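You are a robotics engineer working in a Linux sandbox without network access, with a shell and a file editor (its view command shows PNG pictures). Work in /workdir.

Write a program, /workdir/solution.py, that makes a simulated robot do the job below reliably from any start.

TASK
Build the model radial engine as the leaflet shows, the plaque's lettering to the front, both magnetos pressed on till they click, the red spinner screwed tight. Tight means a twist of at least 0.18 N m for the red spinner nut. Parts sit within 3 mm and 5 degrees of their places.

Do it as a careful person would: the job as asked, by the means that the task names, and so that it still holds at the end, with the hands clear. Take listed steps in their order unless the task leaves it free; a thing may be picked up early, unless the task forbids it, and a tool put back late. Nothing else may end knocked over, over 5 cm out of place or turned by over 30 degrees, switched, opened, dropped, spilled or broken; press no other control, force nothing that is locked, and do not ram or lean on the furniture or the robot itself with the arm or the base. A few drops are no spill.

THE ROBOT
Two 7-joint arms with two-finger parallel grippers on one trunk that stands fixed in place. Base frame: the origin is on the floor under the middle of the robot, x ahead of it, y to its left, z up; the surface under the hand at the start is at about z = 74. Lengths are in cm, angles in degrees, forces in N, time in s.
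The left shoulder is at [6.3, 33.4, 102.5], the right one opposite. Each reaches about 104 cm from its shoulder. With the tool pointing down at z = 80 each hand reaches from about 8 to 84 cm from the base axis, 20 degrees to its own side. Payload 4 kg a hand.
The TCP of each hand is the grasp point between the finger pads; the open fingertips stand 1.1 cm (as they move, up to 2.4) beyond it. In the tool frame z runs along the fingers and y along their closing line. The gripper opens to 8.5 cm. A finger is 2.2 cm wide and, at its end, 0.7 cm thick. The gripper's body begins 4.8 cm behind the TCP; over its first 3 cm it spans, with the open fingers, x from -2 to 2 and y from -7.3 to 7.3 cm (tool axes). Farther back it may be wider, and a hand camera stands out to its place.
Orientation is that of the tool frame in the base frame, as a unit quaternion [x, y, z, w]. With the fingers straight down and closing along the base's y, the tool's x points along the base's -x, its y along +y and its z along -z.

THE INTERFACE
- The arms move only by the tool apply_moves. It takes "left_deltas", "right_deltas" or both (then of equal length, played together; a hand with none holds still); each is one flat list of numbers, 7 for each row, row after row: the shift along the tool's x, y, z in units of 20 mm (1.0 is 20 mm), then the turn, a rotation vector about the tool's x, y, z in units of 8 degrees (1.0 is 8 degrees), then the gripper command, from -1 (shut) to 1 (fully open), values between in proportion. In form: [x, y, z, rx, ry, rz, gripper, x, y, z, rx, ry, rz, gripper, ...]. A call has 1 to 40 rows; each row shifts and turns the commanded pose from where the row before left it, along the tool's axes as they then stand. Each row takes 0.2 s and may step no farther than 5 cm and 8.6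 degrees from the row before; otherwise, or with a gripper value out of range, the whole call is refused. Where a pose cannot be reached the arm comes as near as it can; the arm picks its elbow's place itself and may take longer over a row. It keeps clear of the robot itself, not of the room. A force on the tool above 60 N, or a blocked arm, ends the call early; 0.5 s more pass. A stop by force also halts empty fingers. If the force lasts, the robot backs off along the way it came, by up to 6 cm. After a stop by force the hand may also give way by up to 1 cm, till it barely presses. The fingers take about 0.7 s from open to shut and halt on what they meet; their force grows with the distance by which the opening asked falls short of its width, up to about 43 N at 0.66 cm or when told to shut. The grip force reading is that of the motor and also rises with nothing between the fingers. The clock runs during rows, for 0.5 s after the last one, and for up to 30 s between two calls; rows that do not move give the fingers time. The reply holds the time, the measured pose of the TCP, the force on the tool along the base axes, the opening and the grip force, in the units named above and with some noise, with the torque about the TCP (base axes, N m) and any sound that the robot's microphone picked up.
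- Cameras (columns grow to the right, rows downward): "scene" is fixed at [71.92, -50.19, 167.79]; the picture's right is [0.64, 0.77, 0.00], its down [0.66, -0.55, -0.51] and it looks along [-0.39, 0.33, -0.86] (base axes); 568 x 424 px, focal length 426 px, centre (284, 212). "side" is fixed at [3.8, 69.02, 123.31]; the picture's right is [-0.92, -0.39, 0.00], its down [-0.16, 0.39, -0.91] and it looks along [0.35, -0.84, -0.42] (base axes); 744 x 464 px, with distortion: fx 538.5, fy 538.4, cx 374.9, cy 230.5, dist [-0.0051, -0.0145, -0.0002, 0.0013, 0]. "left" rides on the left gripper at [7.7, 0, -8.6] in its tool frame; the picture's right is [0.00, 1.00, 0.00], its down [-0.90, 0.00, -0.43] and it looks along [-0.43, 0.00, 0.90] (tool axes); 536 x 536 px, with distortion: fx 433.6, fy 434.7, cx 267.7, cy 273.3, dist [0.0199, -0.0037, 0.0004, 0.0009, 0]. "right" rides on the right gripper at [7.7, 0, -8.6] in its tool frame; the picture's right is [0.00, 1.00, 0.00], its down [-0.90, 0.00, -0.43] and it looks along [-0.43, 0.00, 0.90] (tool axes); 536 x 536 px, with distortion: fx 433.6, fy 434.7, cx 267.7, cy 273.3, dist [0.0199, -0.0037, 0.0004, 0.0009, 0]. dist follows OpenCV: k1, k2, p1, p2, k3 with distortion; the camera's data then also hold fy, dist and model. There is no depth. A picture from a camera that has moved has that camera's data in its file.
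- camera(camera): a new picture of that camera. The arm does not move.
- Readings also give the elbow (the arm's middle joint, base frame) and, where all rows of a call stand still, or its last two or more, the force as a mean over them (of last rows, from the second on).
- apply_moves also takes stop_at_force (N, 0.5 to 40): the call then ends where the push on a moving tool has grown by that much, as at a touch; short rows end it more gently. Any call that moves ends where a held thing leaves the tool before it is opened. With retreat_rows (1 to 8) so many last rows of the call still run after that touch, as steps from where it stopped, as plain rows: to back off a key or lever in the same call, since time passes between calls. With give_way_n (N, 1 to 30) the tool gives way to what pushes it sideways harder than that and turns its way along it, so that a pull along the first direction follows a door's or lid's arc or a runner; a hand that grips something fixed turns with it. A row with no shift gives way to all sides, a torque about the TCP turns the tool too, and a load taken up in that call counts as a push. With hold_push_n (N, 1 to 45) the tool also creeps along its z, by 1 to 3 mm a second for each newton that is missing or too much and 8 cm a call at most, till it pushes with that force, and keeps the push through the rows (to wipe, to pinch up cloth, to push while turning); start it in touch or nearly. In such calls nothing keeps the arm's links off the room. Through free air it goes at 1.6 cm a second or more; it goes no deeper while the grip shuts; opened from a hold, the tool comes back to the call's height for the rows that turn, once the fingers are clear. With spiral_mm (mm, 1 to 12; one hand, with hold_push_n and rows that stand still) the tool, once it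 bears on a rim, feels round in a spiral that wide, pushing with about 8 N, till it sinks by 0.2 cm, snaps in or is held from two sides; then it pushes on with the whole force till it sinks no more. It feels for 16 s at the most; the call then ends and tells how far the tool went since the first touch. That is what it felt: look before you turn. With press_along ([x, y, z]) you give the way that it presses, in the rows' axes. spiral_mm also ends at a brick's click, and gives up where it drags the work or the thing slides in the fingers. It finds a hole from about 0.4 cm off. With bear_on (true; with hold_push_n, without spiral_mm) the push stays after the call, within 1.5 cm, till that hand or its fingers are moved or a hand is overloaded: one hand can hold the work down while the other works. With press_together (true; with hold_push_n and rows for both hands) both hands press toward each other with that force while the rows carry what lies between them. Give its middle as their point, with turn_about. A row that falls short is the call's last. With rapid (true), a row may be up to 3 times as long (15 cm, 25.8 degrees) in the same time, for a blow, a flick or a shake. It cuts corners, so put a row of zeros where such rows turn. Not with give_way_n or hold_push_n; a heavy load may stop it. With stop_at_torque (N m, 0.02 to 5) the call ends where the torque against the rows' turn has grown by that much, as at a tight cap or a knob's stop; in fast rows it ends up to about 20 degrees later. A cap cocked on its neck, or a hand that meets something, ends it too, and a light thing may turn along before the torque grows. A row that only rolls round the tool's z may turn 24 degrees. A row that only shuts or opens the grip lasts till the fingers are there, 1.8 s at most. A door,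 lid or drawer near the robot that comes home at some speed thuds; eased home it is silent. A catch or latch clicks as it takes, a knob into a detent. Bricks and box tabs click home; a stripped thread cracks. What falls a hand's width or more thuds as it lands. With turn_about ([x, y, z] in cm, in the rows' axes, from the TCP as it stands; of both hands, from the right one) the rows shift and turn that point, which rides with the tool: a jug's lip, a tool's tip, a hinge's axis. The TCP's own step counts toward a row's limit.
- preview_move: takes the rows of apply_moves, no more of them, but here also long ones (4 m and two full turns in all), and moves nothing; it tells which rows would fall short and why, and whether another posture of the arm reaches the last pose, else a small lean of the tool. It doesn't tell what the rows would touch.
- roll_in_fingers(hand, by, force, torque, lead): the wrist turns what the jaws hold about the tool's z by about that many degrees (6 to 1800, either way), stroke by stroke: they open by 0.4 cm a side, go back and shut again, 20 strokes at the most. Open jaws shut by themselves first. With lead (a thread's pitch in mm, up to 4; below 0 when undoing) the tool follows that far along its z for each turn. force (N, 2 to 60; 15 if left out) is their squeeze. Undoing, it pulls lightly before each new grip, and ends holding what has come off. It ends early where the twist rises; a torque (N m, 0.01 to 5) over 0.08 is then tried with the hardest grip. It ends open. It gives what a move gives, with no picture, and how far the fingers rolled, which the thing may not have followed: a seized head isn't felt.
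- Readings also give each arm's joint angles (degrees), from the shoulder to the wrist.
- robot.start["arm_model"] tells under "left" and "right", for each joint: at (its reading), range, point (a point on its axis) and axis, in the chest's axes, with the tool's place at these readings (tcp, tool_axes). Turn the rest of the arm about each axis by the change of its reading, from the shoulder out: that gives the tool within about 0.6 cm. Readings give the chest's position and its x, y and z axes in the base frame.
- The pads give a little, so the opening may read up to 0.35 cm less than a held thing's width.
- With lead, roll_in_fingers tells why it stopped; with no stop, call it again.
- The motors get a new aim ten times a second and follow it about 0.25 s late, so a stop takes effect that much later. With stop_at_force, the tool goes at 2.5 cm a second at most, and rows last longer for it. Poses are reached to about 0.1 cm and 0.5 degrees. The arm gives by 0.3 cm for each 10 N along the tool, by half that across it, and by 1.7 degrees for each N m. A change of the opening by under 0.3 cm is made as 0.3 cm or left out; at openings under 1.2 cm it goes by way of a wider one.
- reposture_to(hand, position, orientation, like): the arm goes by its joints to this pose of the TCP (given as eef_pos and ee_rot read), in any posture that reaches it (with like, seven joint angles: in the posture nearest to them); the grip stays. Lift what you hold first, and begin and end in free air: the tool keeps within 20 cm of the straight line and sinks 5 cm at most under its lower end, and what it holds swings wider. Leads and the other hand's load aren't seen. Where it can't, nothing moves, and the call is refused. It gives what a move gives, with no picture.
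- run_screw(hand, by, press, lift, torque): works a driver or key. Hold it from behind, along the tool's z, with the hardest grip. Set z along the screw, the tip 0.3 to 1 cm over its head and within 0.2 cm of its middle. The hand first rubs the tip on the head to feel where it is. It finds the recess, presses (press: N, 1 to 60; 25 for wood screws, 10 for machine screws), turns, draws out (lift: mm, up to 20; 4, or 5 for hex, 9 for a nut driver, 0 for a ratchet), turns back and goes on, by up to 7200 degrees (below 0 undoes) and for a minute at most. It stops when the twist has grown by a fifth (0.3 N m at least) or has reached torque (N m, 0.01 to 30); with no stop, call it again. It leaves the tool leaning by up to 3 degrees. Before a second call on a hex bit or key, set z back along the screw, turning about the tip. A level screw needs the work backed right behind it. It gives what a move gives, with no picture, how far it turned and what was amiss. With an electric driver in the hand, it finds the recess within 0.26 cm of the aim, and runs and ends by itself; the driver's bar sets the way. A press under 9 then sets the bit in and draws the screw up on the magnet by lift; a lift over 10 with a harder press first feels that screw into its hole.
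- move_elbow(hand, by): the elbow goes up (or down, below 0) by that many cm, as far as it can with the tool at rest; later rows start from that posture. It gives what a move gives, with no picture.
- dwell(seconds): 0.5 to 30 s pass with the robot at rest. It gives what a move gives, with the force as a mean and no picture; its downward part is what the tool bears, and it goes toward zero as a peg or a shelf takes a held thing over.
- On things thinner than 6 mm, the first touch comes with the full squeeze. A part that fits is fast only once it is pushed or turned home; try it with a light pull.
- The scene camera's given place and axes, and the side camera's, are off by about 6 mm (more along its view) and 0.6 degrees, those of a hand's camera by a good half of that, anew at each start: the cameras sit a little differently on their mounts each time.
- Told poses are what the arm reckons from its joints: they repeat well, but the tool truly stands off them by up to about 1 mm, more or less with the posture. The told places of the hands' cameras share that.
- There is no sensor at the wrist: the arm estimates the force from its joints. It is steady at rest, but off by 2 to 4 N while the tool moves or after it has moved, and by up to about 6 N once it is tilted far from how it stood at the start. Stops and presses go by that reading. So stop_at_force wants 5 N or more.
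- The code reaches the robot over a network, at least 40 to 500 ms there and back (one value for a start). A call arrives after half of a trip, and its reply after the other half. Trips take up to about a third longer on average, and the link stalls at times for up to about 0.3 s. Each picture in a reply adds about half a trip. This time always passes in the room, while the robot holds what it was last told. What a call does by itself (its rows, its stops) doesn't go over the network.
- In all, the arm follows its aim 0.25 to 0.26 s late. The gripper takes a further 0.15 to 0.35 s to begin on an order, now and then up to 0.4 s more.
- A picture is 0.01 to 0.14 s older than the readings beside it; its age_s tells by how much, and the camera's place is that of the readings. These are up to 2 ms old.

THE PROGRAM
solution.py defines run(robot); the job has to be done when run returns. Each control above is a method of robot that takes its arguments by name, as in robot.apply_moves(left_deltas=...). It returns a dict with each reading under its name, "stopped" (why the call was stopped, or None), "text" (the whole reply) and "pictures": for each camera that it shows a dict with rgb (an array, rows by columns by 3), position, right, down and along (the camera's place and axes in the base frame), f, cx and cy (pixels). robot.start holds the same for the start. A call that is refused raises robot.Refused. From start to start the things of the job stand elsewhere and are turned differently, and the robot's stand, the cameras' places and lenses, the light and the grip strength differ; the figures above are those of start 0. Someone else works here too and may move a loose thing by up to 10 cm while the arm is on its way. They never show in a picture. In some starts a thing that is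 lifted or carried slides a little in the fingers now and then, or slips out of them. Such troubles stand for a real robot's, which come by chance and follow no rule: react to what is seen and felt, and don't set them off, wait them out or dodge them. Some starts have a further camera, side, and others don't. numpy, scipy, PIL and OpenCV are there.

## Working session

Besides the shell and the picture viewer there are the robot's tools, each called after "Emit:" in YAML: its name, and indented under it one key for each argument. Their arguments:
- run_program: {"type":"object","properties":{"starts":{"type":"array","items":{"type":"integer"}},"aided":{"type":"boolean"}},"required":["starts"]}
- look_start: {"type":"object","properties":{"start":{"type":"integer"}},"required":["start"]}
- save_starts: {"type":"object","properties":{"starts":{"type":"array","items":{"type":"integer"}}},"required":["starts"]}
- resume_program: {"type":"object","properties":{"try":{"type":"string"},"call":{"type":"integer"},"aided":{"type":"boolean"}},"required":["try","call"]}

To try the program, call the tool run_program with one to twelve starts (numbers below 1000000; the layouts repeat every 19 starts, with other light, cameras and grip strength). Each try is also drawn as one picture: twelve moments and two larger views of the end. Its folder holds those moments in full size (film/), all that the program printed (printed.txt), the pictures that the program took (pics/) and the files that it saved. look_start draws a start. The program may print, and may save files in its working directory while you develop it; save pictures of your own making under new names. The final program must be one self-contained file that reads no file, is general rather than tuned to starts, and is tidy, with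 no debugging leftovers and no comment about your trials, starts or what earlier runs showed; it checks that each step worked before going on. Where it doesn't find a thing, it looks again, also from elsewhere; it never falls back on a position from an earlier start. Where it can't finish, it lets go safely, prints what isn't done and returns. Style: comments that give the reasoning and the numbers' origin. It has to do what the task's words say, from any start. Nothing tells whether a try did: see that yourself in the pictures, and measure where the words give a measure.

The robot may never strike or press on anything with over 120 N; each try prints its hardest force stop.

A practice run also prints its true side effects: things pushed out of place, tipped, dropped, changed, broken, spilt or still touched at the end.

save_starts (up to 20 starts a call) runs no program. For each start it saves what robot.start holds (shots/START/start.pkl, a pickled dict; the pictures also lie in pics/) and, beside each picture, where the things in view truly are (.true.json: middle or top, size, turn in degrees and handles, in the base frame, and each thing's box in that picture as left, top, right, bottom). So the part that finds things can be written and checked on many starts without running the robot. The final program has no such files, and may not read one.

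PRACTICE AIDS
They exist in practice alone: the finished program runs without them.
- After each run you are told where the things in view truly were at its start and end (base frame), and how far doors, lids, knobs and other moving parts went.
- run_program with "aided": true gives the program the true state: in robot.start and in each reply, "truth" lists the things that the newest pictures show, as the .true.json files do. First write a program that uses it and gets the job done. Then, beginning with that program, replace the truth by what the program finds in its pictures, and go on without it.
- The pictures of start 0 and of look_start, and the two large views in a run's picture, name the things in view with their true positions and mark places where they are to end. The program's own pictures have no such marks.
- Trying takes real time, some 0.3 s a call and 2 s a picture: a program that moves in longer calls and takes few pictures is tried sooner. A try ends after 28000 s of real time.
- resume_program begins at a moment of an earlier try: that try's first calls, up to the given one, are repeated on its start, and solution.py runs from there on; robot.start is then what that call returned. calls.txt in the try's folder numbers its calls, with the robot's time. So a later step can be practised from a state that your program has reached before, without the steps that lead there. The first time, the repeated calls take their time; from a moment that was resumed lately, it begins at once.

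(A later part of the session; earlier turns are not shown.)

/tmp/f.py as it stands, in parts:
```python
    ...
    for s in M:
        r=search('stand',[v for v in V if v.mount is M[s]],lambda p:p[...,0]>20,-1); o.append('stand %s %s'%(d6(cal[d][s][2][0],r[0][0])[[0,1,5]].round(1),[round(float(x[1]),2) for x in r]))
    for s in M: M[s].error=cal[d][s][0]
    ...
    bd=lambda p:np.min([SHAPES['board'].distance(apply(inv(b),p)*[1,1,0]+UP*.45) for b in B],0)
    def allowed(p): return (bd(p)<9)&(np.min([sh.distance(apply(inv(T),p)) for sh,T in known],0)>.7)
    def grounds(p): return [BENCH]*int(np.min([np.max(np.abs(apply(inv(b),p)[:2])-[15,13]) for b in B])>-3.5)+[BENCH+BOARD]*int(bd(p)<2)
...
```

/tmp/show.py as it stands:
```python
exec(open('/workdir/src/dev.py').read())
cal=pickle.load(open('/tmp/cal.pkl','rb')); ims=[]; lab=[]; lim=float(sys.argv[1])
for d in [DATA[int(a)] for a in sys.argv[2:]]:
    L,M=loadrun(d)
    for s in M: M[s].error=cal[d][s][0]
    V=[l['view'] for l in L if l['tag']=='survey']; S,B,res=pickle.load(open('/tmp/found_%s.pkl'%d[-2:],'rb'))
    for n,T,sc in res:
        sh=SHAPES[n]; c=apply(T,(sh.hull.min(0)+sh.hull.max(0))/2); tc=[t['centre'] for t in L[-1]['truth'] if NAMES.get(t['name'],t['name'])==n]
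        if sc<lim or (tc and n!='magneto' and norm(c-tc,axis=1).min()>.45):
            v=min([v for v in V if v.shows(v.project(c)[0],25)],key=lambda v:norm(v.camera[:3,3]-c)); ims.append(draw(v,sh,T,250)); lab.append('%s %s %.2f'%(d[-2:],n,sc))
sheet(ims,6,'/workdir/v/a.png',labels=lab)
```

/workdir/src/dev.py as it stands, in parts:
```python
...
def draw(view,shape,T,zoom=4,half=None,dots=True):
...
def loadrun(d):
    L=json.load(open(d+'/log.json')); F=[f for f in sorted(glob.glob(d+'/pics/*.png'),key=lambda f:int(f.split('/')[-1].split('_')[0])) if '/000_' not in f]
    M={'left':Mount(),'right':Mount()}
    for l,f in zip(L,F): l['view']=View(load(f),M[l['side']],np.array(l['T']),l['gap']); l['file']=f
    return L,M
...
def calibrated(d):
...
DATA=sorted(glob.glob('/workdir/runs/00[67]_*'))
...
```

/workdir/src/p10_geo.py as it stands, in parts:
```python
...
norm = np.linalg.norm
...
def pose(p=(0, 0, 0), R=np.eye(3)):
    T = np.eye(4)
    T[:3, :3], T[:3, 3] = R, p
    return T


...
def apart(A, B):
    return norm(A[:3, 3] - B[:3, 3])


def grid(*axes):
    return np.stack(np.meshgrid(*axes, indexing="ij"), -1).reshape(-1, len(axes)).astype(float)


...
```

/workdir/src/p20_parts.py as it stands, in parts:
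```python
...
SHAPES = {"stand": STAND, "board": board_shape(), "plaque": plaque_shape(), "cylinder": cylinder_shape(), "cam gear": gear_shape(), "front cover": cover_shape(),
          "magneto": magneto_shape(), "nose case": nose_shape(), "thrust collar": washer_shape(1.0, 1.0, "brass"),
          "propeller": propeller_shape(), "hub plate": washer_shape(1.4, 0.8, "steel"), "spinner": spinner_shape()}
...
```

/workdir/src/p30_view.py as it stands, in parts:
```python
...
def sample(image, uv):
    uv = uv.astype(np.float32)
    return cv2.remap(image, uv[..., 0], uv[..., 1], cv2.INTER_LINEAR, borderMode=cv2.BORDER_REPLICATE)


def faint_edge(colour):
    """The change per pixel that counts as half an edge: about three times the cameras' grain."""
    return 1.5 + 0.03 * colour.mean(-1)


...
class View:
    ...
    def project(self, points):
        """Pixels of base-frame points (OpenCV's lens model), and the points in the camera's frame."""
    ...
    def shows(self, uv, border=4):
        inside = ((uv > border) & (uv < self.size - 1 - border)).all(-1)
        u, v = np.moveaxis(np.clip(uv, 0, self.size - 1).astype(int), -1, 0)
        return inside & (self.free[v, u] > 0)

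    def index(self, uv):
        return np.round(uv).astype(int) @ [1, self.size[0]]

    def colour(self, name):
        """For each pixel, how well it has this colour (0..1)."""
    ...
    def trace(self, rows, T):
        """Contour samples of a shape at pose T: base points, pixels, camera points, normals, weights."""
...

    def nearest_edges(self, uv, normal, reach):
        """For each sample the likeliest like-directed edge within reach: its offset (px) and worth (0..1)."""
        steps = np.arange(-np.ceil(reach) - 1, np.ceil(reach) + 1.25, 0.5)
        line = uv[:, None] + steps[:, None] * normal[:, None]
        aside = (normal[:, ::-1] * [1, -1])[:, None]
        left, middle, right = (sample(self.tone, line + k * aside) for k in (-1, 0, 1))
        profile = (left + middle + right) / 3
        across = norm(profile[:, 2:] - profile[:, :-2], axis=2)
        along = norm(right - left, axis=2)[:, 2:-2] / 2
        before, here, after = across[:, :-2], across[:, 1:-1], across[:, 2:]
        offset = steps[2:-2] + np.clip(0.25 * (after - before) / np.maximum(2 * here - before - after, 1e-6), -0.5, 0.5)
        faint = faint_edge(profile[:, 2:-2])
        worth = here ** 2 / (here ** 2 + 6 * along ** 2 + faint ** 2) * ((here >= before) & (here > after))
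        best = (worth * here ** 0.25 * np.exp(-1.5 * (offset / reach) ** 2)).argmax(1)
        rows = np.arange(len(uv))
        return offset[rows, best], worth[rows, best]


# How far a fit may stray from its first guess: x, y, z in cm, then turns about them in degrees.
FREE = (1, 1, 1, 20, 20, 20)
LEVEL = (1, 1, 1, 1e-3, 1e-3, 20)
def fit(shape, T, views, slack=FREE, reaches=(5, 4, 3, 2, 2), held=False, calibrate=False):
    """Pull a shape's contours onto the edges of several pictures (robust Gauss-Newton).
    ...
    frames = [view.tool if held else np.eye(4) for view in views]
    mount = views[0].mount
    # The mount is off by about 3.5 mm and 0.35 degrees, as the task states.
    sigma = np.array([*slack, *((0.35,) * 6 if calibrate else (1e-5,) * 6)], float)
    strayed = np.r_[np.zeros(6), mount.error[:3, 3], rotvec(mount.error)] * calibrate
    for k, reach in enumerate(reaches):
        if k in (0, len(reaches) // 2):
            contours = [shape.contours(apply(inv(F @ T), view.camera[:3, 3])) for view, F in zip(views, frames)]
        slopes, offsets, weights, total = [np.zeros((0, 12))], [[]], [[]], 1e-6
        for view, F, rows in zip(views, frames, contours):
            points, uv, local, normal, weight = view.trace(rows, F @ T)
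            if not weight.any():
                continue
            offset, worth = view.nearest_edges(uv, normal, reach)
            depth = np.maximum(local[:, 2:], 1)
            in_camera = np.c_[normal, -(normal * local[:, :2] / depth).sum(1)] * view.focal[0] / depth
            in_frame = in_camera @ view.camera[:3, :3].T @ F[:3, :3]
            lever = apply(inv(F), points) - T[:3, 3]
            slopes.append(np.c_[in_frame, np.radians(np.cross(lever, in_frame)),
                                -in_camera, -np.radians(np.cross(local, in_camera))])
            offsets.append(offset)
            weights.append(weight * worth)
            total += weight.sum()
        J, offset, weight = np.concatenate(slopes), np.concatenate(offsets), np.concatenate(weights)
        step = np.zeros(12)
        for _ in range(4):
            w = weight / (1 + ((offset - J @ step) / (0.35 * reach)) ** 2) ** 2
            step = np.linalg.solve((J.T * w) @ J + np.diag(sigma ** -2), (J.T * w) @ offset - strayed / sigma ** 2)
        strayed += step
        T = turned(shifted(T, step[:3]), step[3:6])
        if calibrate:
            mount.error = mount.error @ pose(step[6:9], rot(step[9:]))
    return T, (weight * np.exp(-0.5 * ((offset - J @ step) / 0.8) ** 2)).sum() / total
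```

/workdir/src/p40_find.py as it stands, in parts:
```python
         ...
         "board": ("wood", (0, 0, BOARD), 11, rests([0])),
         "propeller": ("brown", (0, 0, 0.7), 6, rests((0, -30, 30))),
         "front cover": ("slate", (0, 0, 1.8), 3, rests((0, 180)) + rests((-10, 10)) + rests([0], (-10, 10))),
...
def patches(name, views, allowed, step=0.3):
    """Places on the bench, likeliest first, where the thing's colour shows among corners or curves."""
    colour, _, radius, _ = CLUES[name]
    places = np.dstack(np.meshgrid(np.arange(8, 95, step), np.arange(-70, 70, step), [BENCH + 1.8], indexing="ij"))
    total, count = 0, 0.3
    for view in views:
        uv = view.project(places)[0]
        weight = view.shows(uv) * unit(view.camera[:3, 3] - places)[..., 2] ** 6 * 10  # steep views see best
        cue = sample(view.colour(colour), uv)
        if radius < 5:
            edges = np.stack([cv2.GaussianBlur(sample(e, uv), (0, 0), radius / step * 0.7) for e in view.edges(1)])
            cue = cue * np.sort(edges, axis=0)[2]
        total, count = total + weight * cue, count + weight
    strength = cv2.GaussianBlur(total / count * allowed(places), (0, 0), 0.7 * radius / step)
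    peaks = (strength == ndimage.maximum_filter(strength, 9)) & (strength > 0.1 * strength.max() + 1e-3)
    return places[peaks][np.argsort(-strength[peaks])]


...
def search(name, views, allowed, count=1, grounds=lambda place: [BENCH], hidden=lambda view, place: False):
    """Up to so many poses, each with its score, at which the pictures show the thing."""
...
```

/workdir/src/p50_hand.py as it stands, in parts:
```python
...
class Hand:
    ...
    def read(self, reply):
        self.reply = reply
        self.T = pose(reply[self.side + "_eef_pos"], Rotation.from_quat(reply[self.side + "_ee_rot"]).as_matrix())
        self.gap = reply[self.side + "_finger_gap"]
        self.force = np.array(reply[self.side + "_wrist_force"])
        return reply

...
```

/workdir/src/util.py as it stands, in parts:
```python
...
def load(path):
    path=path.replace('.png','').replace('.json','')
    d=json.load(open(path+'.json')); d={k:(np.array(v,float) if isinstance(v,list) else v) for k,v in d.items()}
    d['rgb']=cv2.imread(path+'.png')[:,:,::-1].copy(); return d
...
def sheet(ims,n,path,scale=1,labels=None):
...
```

View /workdir/v/a.png

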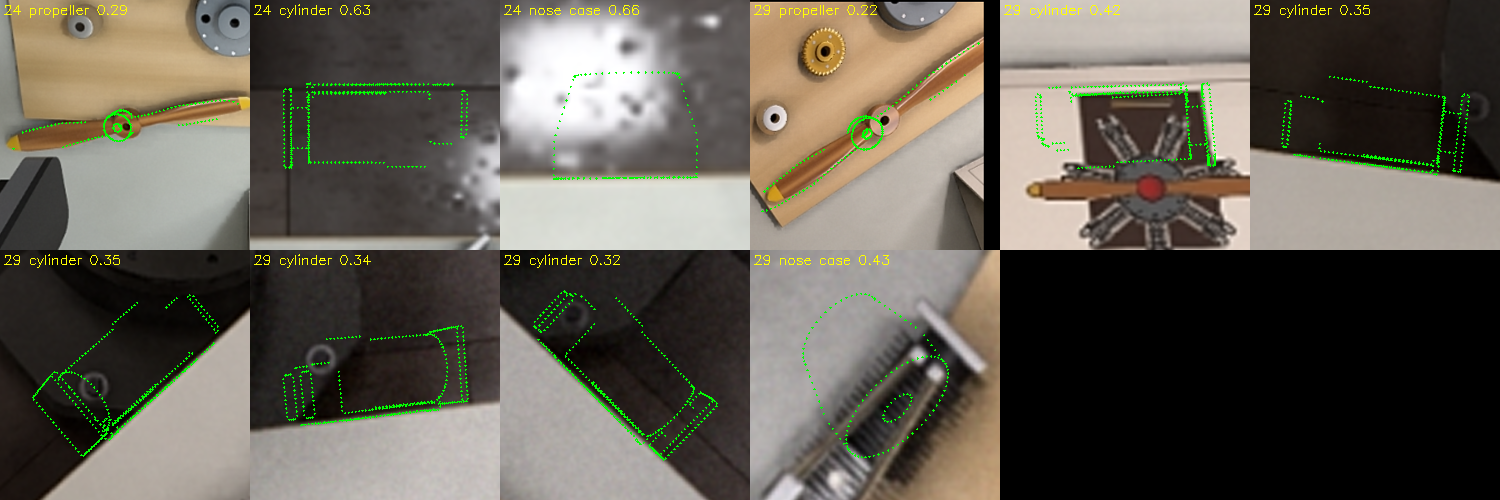

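```bash
cd /workdir && python3 - <<'E'
p='src/p30_view.py'; s=open(p).read()
a=s.index("    def nearest_edges"); b=s.index("# How far a fit may stray")
s=s[:a]+'''    def crossings(self, uv, normal, reach):
        """The edges that cross each sample's normal within reach: offsets (px), contrast and worth (0..1)."""
        steps = np.arange(-np.ceil(reach) - 1, np.ceil(reach) + 1.25, 0.5)
        line = uv[:, None] + steps[:, None] * normal[:, None]
        aside = (normal[:, ::-1] * [1, -1])[:, None]
        left, middle, right = (sample(self.tone, line + k * aside) for k in (-1, 0, 1))
        profile = (left + middle + right) / 3
        across = norm(profile[:, 2:] - profile[:, :-2], axis=2)
        along = norm(right - left, axis=2)[:, 2:-2] / 2
        before, here, after = across[:, :-2], across[:, 1:-1], across[:, 2:]
        offset = steps[2:-2] + np.clip(0.25 * (after - before) / np.maximum(2 * here - before - after, 1e-6), -0.5, 0.5)
        worth = here ** 2 / (here ** 2 + 6 * along ** 2 + faint_edge(profile[:, 2:-2]) ** 2)
        return offset, here, worth * ((here >= before) & (here > after))

    def nearest_edges(self, uv, normal, reach):
        """For each sample the offset and worth of the likeliest edge."""
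        offset, contrast, worth = self.crossings(uv, normal, reach)
        best = np.arange(len(uv)), (worth * contrast ** 0.25 * np.exp(-1.5 * (offset / reach) ** 2)).argmax(1)
        return offset[best], worth[best]

    def on_edges(self, uv, normal):
        """How well each sample lies on an edge that stands out from those beside it (0..1)."""
        offset, contrast, worth = self.crossings(uv, normal, 5)
        return (worth * np.sqrt(contrast / (contrast.max(1, keepdims=True) + 1e-6)) * np.exp(-0.8 * offset ** 2)).max(1)


'''+s[b:]
s=s.replace('''        slopes, offsets, weights, total = [np.zeros((0, 12))], [[]], [[]], 1e-6
''','''        slopes, offsets, weights = [np.zeros((0, 12))], [[]], [[]]
''').replace('''            total += weight.sum()
''','')
a=s.index("    return T, (weight * np.exp")
s=s[:a]+'''    met, total = 0.0, 10.0  # a few samples that count as missed keep a mere glimpse from scoring well
    for view, F, rows in zip(views, frames, contours):
        _, uv, _, normal, weight = view.trace(rows, F @ T)
        if weight.any():
            met, total = met + weight @ view.on_edges(uv, normal), total + weight.sum()
    return T, met / total


'''
s=s.replace("return 1.5 + 0.03 * colour.mean(-1)","return 2.5 + 0.03 * colour.mean(-1)")
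open(p,'w').write(s)
p='src/p40_find.py'; s=open(p).read()
s=s.replace('("brown", (0, 0, 0.7), 6,','("brown", (0, 0, 0.7), 1.4,')
s=s.replace('''    strength = cv2.GaussianBlur(total / count * allowed(places), (0, 0), 0.7 * radius / step)
''','''    inner, outer = (cv2.GaussianBlur(total / count * allowed(places), (0, 0), k * radius / step) for k in (0.7, 1.6))
    strength = inner - outer * (radius < 5)
''')
open(p,'w').write(s)
s=open('/tmp/f.py').read()
s=s.replace("    for s in M:\n        r=search('stand'","""    xs=np.arange(8,60,.25); P=grid(xs,np.arange(-45,45.),[74]).reshape(len(xs),-1,3); a=[]
    for v in V: uv=v.project(P)[0]; a.append(np.where(v.shows(uv),sample(v.colour('black'),uv),np.nan))
    prof=np.nanmean(np.concatenate(a,1),1); front=xs[np.nanargmin(prof[4:]-prof[:-4])+2]; o.append(str(front))
    for s in M:\n        r=search('stand'""").replace("p[...,0]>20","p[...,0]>front+1").replace("(bd(p)<9)&","(bd(p)<9)&(p[...,0]>front+.5)&")
open('/tmp/f.py','w').write(s)
E
export OMP_NUM_THREADS=1 OPENBLAS_NUM_THREADS=1; (python3 /tmp/f.py 0 1 2 3 4 & python3 /tmp/f.py 5 6 7 8 9; wait) | sed 's/([0-9]s)//g'; python3 /tmp/show.py .42 0 1 2 3 4 5 6 7 8 9
```

```text
29; 25.0; stand [-0.3 -0.4 -0.3] [0.48, 0.13, 0.07]; stand [-0.5  0.  -0.6] [0.69, 0.08, 0.08]; board [(0.66, 74.01), (0.5, 74.25)]; propeller 0.61* 0.13; front 0.70*; spinner 0.59; cylinder(25s) 0.57* 0.54* 0.53* 0.52* 0.49* 0.49* 0.47 0.22; magneto 0.59* 0.57; cam 0.46* 0.36; plaque 0.61* 0.19; thrust 0.52* 0.42; nose 0.67* 0.49; hub 0.64* 0.56 53
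30; 30.0; stand [-0.4  0.1  0.3] [0.67, 0.07]; stand [-0.1 -0.2 -0.3] [0.53, 0.08, 0.06]; board [(0.68, 73.78), (0.62, 73.89)]; propeller 0.62* 0.08; front 0.68*; spinner 0.46; cylinder(22s) 0.56* 0.56* 0.55* 0.55* 0.54* 0.53* 0.49* 0.42; magneto 0.60* 0.55; cam 0.35* 0.26; plaque 0.64* 0.19; thrust 0.40* 0.31; nose 0.59* 0.58; hub 0.66* 0.50 46
31; 30.0; stand [   0.2   -0.1 -176.8] [0.12, 0.08]; stand [-1.1  0.8 -0.4] [0.22, 0.1, 0.08]; board [(0.66, 73.87), (0.57, 73.86)]; propeller 0.65 0.15; front 0.74*; spinner 0.63; cylinder(28s) 0.52* 0.52* 0.49* 0.46* 0.45* 0.44* 0.43 0.42*; magneto 0.71 0.62*; cam 0.47 0.23; plaque 0.63* 0.23; thrust 0.59* 0.37; nose 0.69* 0.36; hub 0.62* 0.49 54
34; 25.0; stand [ 0.4  0.1 -1.1] [0.5, 0.07]; stand [-0.1 -0.2  1.3] [0.3, 0.09]; board [(0.67, 73.77), (0.46, 74.27)]; propeller 0.51* 0.10; front 0.59*; spinner 0.44; cylinder(22s) 0.57* 0.56* 0.55* 0.54* 0.54* 0.51* 0.47* 0.15; magneto 0.51* 0.48; cam 0.40* 0.29; plaque 0.65* 0.25; thrust 0.50* 0.33; nose 0.56* 0.50; hub 0.60* 0.53 49
36; 29.5; stand [ 0.3  0.4 -0.1] [0.51, 0.14, 0.11]; stand [-0.1 -0.1  0. ] [0.46, 0.08, 0.07]; board [(0.68, 73.76), (0.36, 74.3)]; propeller 0.54* 0.08; front 0.62*; spinner 0.38; cylinder(25s) 0.57* 0.55* 0.55* 0.53* 0.53* 0.53* 0.49* 0.23; magneto 0.58 0.53*; cam 0.43* 0.24; plaque 0.62* 0.26; thrust 0.52* 0.38; nose 0.56* 0.51; hub 0.50* 0.42 53Traceback (most recent call last):
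  File "/tmp/f.py", line 1, in <module>
    exec(open('/workdir/src/dev.py').read())
    ~~~~^^^^^^^^^^^^^^^^^^^^^^^^^^^^^^^^^^^^
  File "<string>", line 72, in <module>
FileNotFoundError: [Errno 2] No such file or directory: '/workdir/v/a.png'
Traceback (most recent call last):
  File "/tmp/show.py", line 6, in <module>
    V=[l['view'] for l in L if l['tag']=='survey']; S,B,res=pickle.load(open('/tmp/found_%s.pkl'%d[-2:],'rb'))
                                                                        ~~~~^^^^^^^^^^^^^^^^^^^^^^^^^^^^^^^^^
FileNotFoundError: [Errno 2] No such file or directory: '/tmp/found_20.pkl'
```

View /workdir/v/a.png

```text
The path /workdir/v/a.png does not exist. Please provide a valid path.
```

```bash
cd /workdir && sed -i "s#^if os.path.exists('/workdir/v/a.png').*#os.system('rm -f /workdir/v/a.png')#" src/dev.py; export OMP_NUM_THREADS=1 OPENBLAS_NUM_THREADS=1; (python3 /tmp/f.py 0 1 2 & python3 /tmp/f.py 3 4; wait) | sed 's/([0-9]s)//g'; python3 /tmp/show.py .42 0 1 2 3 4 5 6 7 8 9; python3 -c "
import pickle,numpy as np
np.set_printoptions(precision=2,suppress=True)
for d,c in pickle.load(open('/tmp/cal.pkl','rb')).items(): print(d[-2:],*[(c[s][0][:3,3],round(c[s][2][1],2)) for s in c])"
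```

```text
20; 20.0; stand [ 6.5 -6.9  2.3] [0.64, 0.17]; stand [0.3 0.1 0.7] [0.68, 0.12, 0.07]; board [(0.68, 73.82), (0.66, 73.91)]; propeller 0.53* 0.10; front 0.63* 0.09; spinner 0.73 0.16; cylinder(22s) 0.60* 0.57* 0.56* 0.55* 0.54* 0.51* 0.51* 0.38; magneto 0.60 0.58* 0.23; cam 0.40* 0.34; plaque 0.63* 0.16; thrust 0.67* 0.36; nose 0.62* 0.58; hub 0.61 0.60* 53
19; 19.75; stand [ 32.7  70.3 161.4] [0.33, 0.1]; stand [-0.4  0.2  0.4] [0.6, 0.16, 0.06]; board [(0.73, 73.8), (0.7, 73.88)]; propeller 0.63* 0.20; front 0.78*; spinner 0.74; cylinder(29s) 0.49* 0.49* 0.49* 0.48* 0.47* 0.47* 0.45 0.15; magneto 0.66* 0.65 0.16; cam 0.47* 0.25; plaque 0.60* 0.30; thrust 0.72* 0.48; nose 0.70* 0.58; hub 0.65* 0.47 57
24; 29.5; stand [-0.1  0.2 -2.7] [0.32, 0.08, 0.07]; stand [-0.  -0.3 -0.2] [0.65, 0.09]; board [(0.57, 73.78), (0.48, 73.89)]; propeller 0.65* 0.13; front 0.73*; spinner 0.56; cylinder(24s) 0.56* 0.55* 0.55* 0.54* 0.53* 0.50* 0.48* 0.19; magneto 0.64* 0.63; cam 0.47* 0.21; plaque 0.56* 0.25; thrust 0.53* 0.40; nose 0.71* 0.57; hub 0.77 0.64* 52
21; 19.75; stand [-0.1 -0.3 -0. ] [0.68, 0.11]; stand [  33.4  -10.9 -107.4] [0.11, 0.08]; board [(0.59, 73.85), (0.42, 74.37)]; propeller 0.31* 0.13; front 0.67*; spinner 0.48; cylinder(21s) 0.64 0.58* 0.54* 0.54* 0.53* 0.52* 0.49* 0.12; magneto 0.61* 0.54; cam 0.44 0.25; plaque 0.56* 0.21; thrust 0.59* 0.39; nose 0.61* 0.53; hub 0.56 0.56* 48
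28; 39.75; stand [-0.1  0.3  0.1] [0.66, 0.14]; stand [-0.5 -0.3  0.2] [0.68, 0.12, 0.12]; board [(0.68, 73.99), (0.58, 74.0)]; propeller 0.61 0.08; front 0.64* 0.13; spinner 0.46; cylinder(24s) 0.53* 0.52* 0.50* 0.49* 0.47* 0.43 0.42 0.41*; magneto 0.52 0.51*; cam 0.42* 0.36; plaque 0.63* 0.22; thrust 0.71 0.44; nose 0.64 0.42; hub 0.52* 0.41 50
20 (array([ 0.03, -0.13, -0.47]), np.float64(0.75)) (array([ 0.02, -0.18, -0.47]), np.float64(0.76))
24 (array([ 0.19,  0.12, -0.06]), np.float64(0.78)) (array([-0.13,  0.01, -0.01]), np.float64(0.77))
28 (array([-0.02,  0.04, -0.15]), np.float64(0.79)) (array([-0.18, -0.22, -0.19]), np.float64(0.74))
19 (array([ 0.13, -0.25,  0.55]), np.float64(0.74)) (array([-0.11,  0.34, -0.62]), np.float64(0.77))
21 (array([-0.05, -0.  ,  0.29]), np.float64(0.75)) (array([-0.19,  0.2 , -0.05]), np.float64(0.71))
29 (array([-0.15, -0.08, -1.01]), np.float64(0.72)) (array([ 0.43, -0.08, -0.48]), np.float64(0.74))
30 (array([ 0.06, -0.23, -0.52]), np.float64(0.73)) (array([ 0.13,  0.2 , -0.32]), np.float64(0.75))
31 (array([0.13, 0.1 , 0.01]), np.float64(0.76)) (array([-0.28, -0.27, -0.34]), np.float64(0.73))
34 (array([-0.05,  0.  , -0.62]), np.float64(0.79)) (array([-0.39, -0.05, -0.12]), np.float64(0.65))
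36 (array([-0.01,  0.16,  0.94]), np.float64(0.77)) (array([ 0.2 , -0.08,  0.27]), np.float64(0.72))
```

View /workdir/v/a.png

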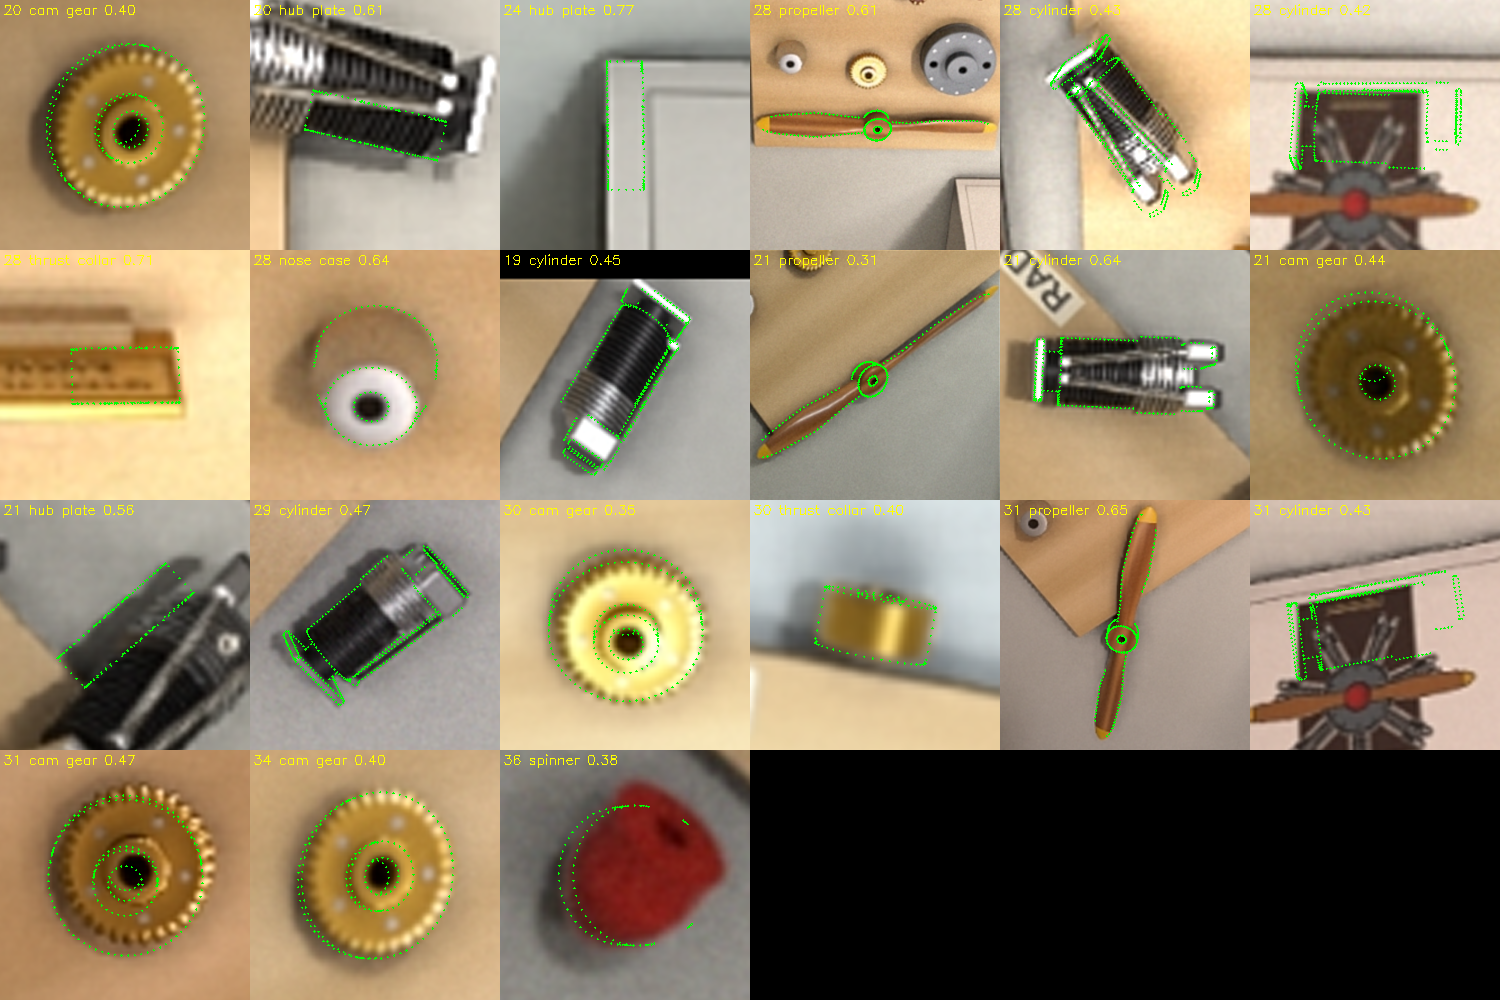

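```bash
cd /workdir && cat > /tmp/a.py <<'E'
exec(open('/workdir/src/dev.py').read())
cal=pickle.load(open('/tmp/cal.pkl','rb')); ims=[]
for i,s in ((3,'left'),(4,'right'),(7,'left'),(7,'right')):
    d=DATA[i]; L,M=loadrun(d); M[s].white=cal[d][s][1]; S=cal[d][s][2][0]; print(M[s].white)
    V=sorted([l['view'] for l in L if l['tag']=='survey' and l['side']==s],key=lambda v:apart(v.camera,S)); v=V[0]
    ims+=[cv2.resize(x,(300,300),interpolation=cv2.INTER_AREA) for x in (v.rgb,(255*np.dstack([v.colour(c) for c in('walnut','wood','slate')])).astype(np.uint8))]
L,M,S=calibrated('/workdir/runs/012_start38')
V=[l['view'] for l in L if l['tag']=='spinner']; T,sc=fit(SHAPES['spinner'],pose([26.6,-43.8,74.9]),V,LEVEL)
ims+=[draw(V[0],SHAPES['spinner'],T,300,dots=k) for k in (0,1)]
d=DATA[9]; L,M=loadrun(d); M['right'].error=cal[d]['right'][0]; T=[r[1] for r in pickle.load(open('/tmp/found_36.pkl','rb'))[2] if r[0]=='spinner'][0]
V=sorted([l['view'] for l in L if l['view'].shows(l['view'].project(T[:3,3])[0],30)],key=lambda v:apart(v.camera,T))[:5]
ims+=[draw(v,SHAPES['spinner'],T,300,half=int(1100/apart(v.camera,T)),dots=0) for v in V]
sheet(ims,5,'/workdir/v/a.png')
E
python3 /tmp/a.py
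```

```text
[1.02 1.01 0.97]
[1.029 1.024 0.947]
[1.003 1.001 0.997]
[1.088 0.989 0.924]
```

View /workdir/v/a.png

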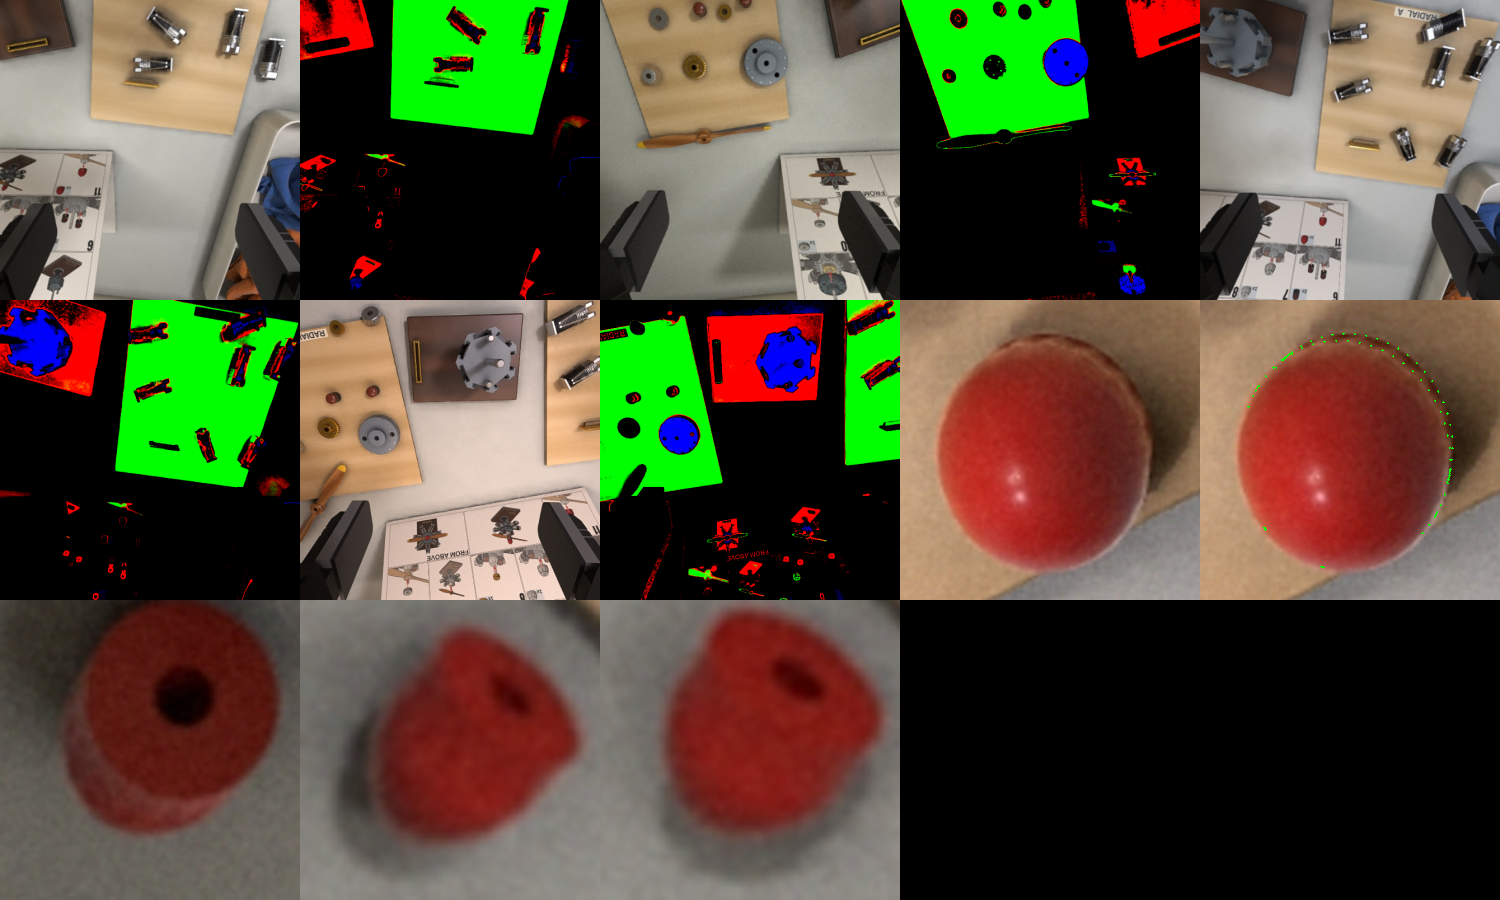

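```bash
cd /workdir; ls; ls src runs; wc -l src/*.py; cat build.sh
```

```text
build.sh
pics
runs
shots
solution.py
src
start0
v
runs:
002_start0
003_start0
004_start0
005_start0
006_start20
006_start24
006_start28
007_start19
007_start21
007_start29
007_start30
007_start31
007_start34
007_start36
008_start19
009_start19
010_start19
011_start19
012_start38

src:
base0.py
base1.py
dev.py
exp1.py
exp2.py
exp3.py
p10_geo.py
p20_parts.py
p30_view.py
p40_find.py
p50_hand.py
util.py
   38 src/base0.py
   55 src/base1.py
   79 src/dev.py
   66 src/exp1.py
   17 src/exp2.py
   69 src/exp3.py
  205 src/p10_geo.py
  182 src/p20_parts.py
  190 src/p30_view.py
  116 src/p40_find.py
  123 src/p50_hand.py
   31 src/util.py
 1171 total
#!/bin/sh
cd /workdir; cat src/p[0-9]*.py $1 > solution.py
```

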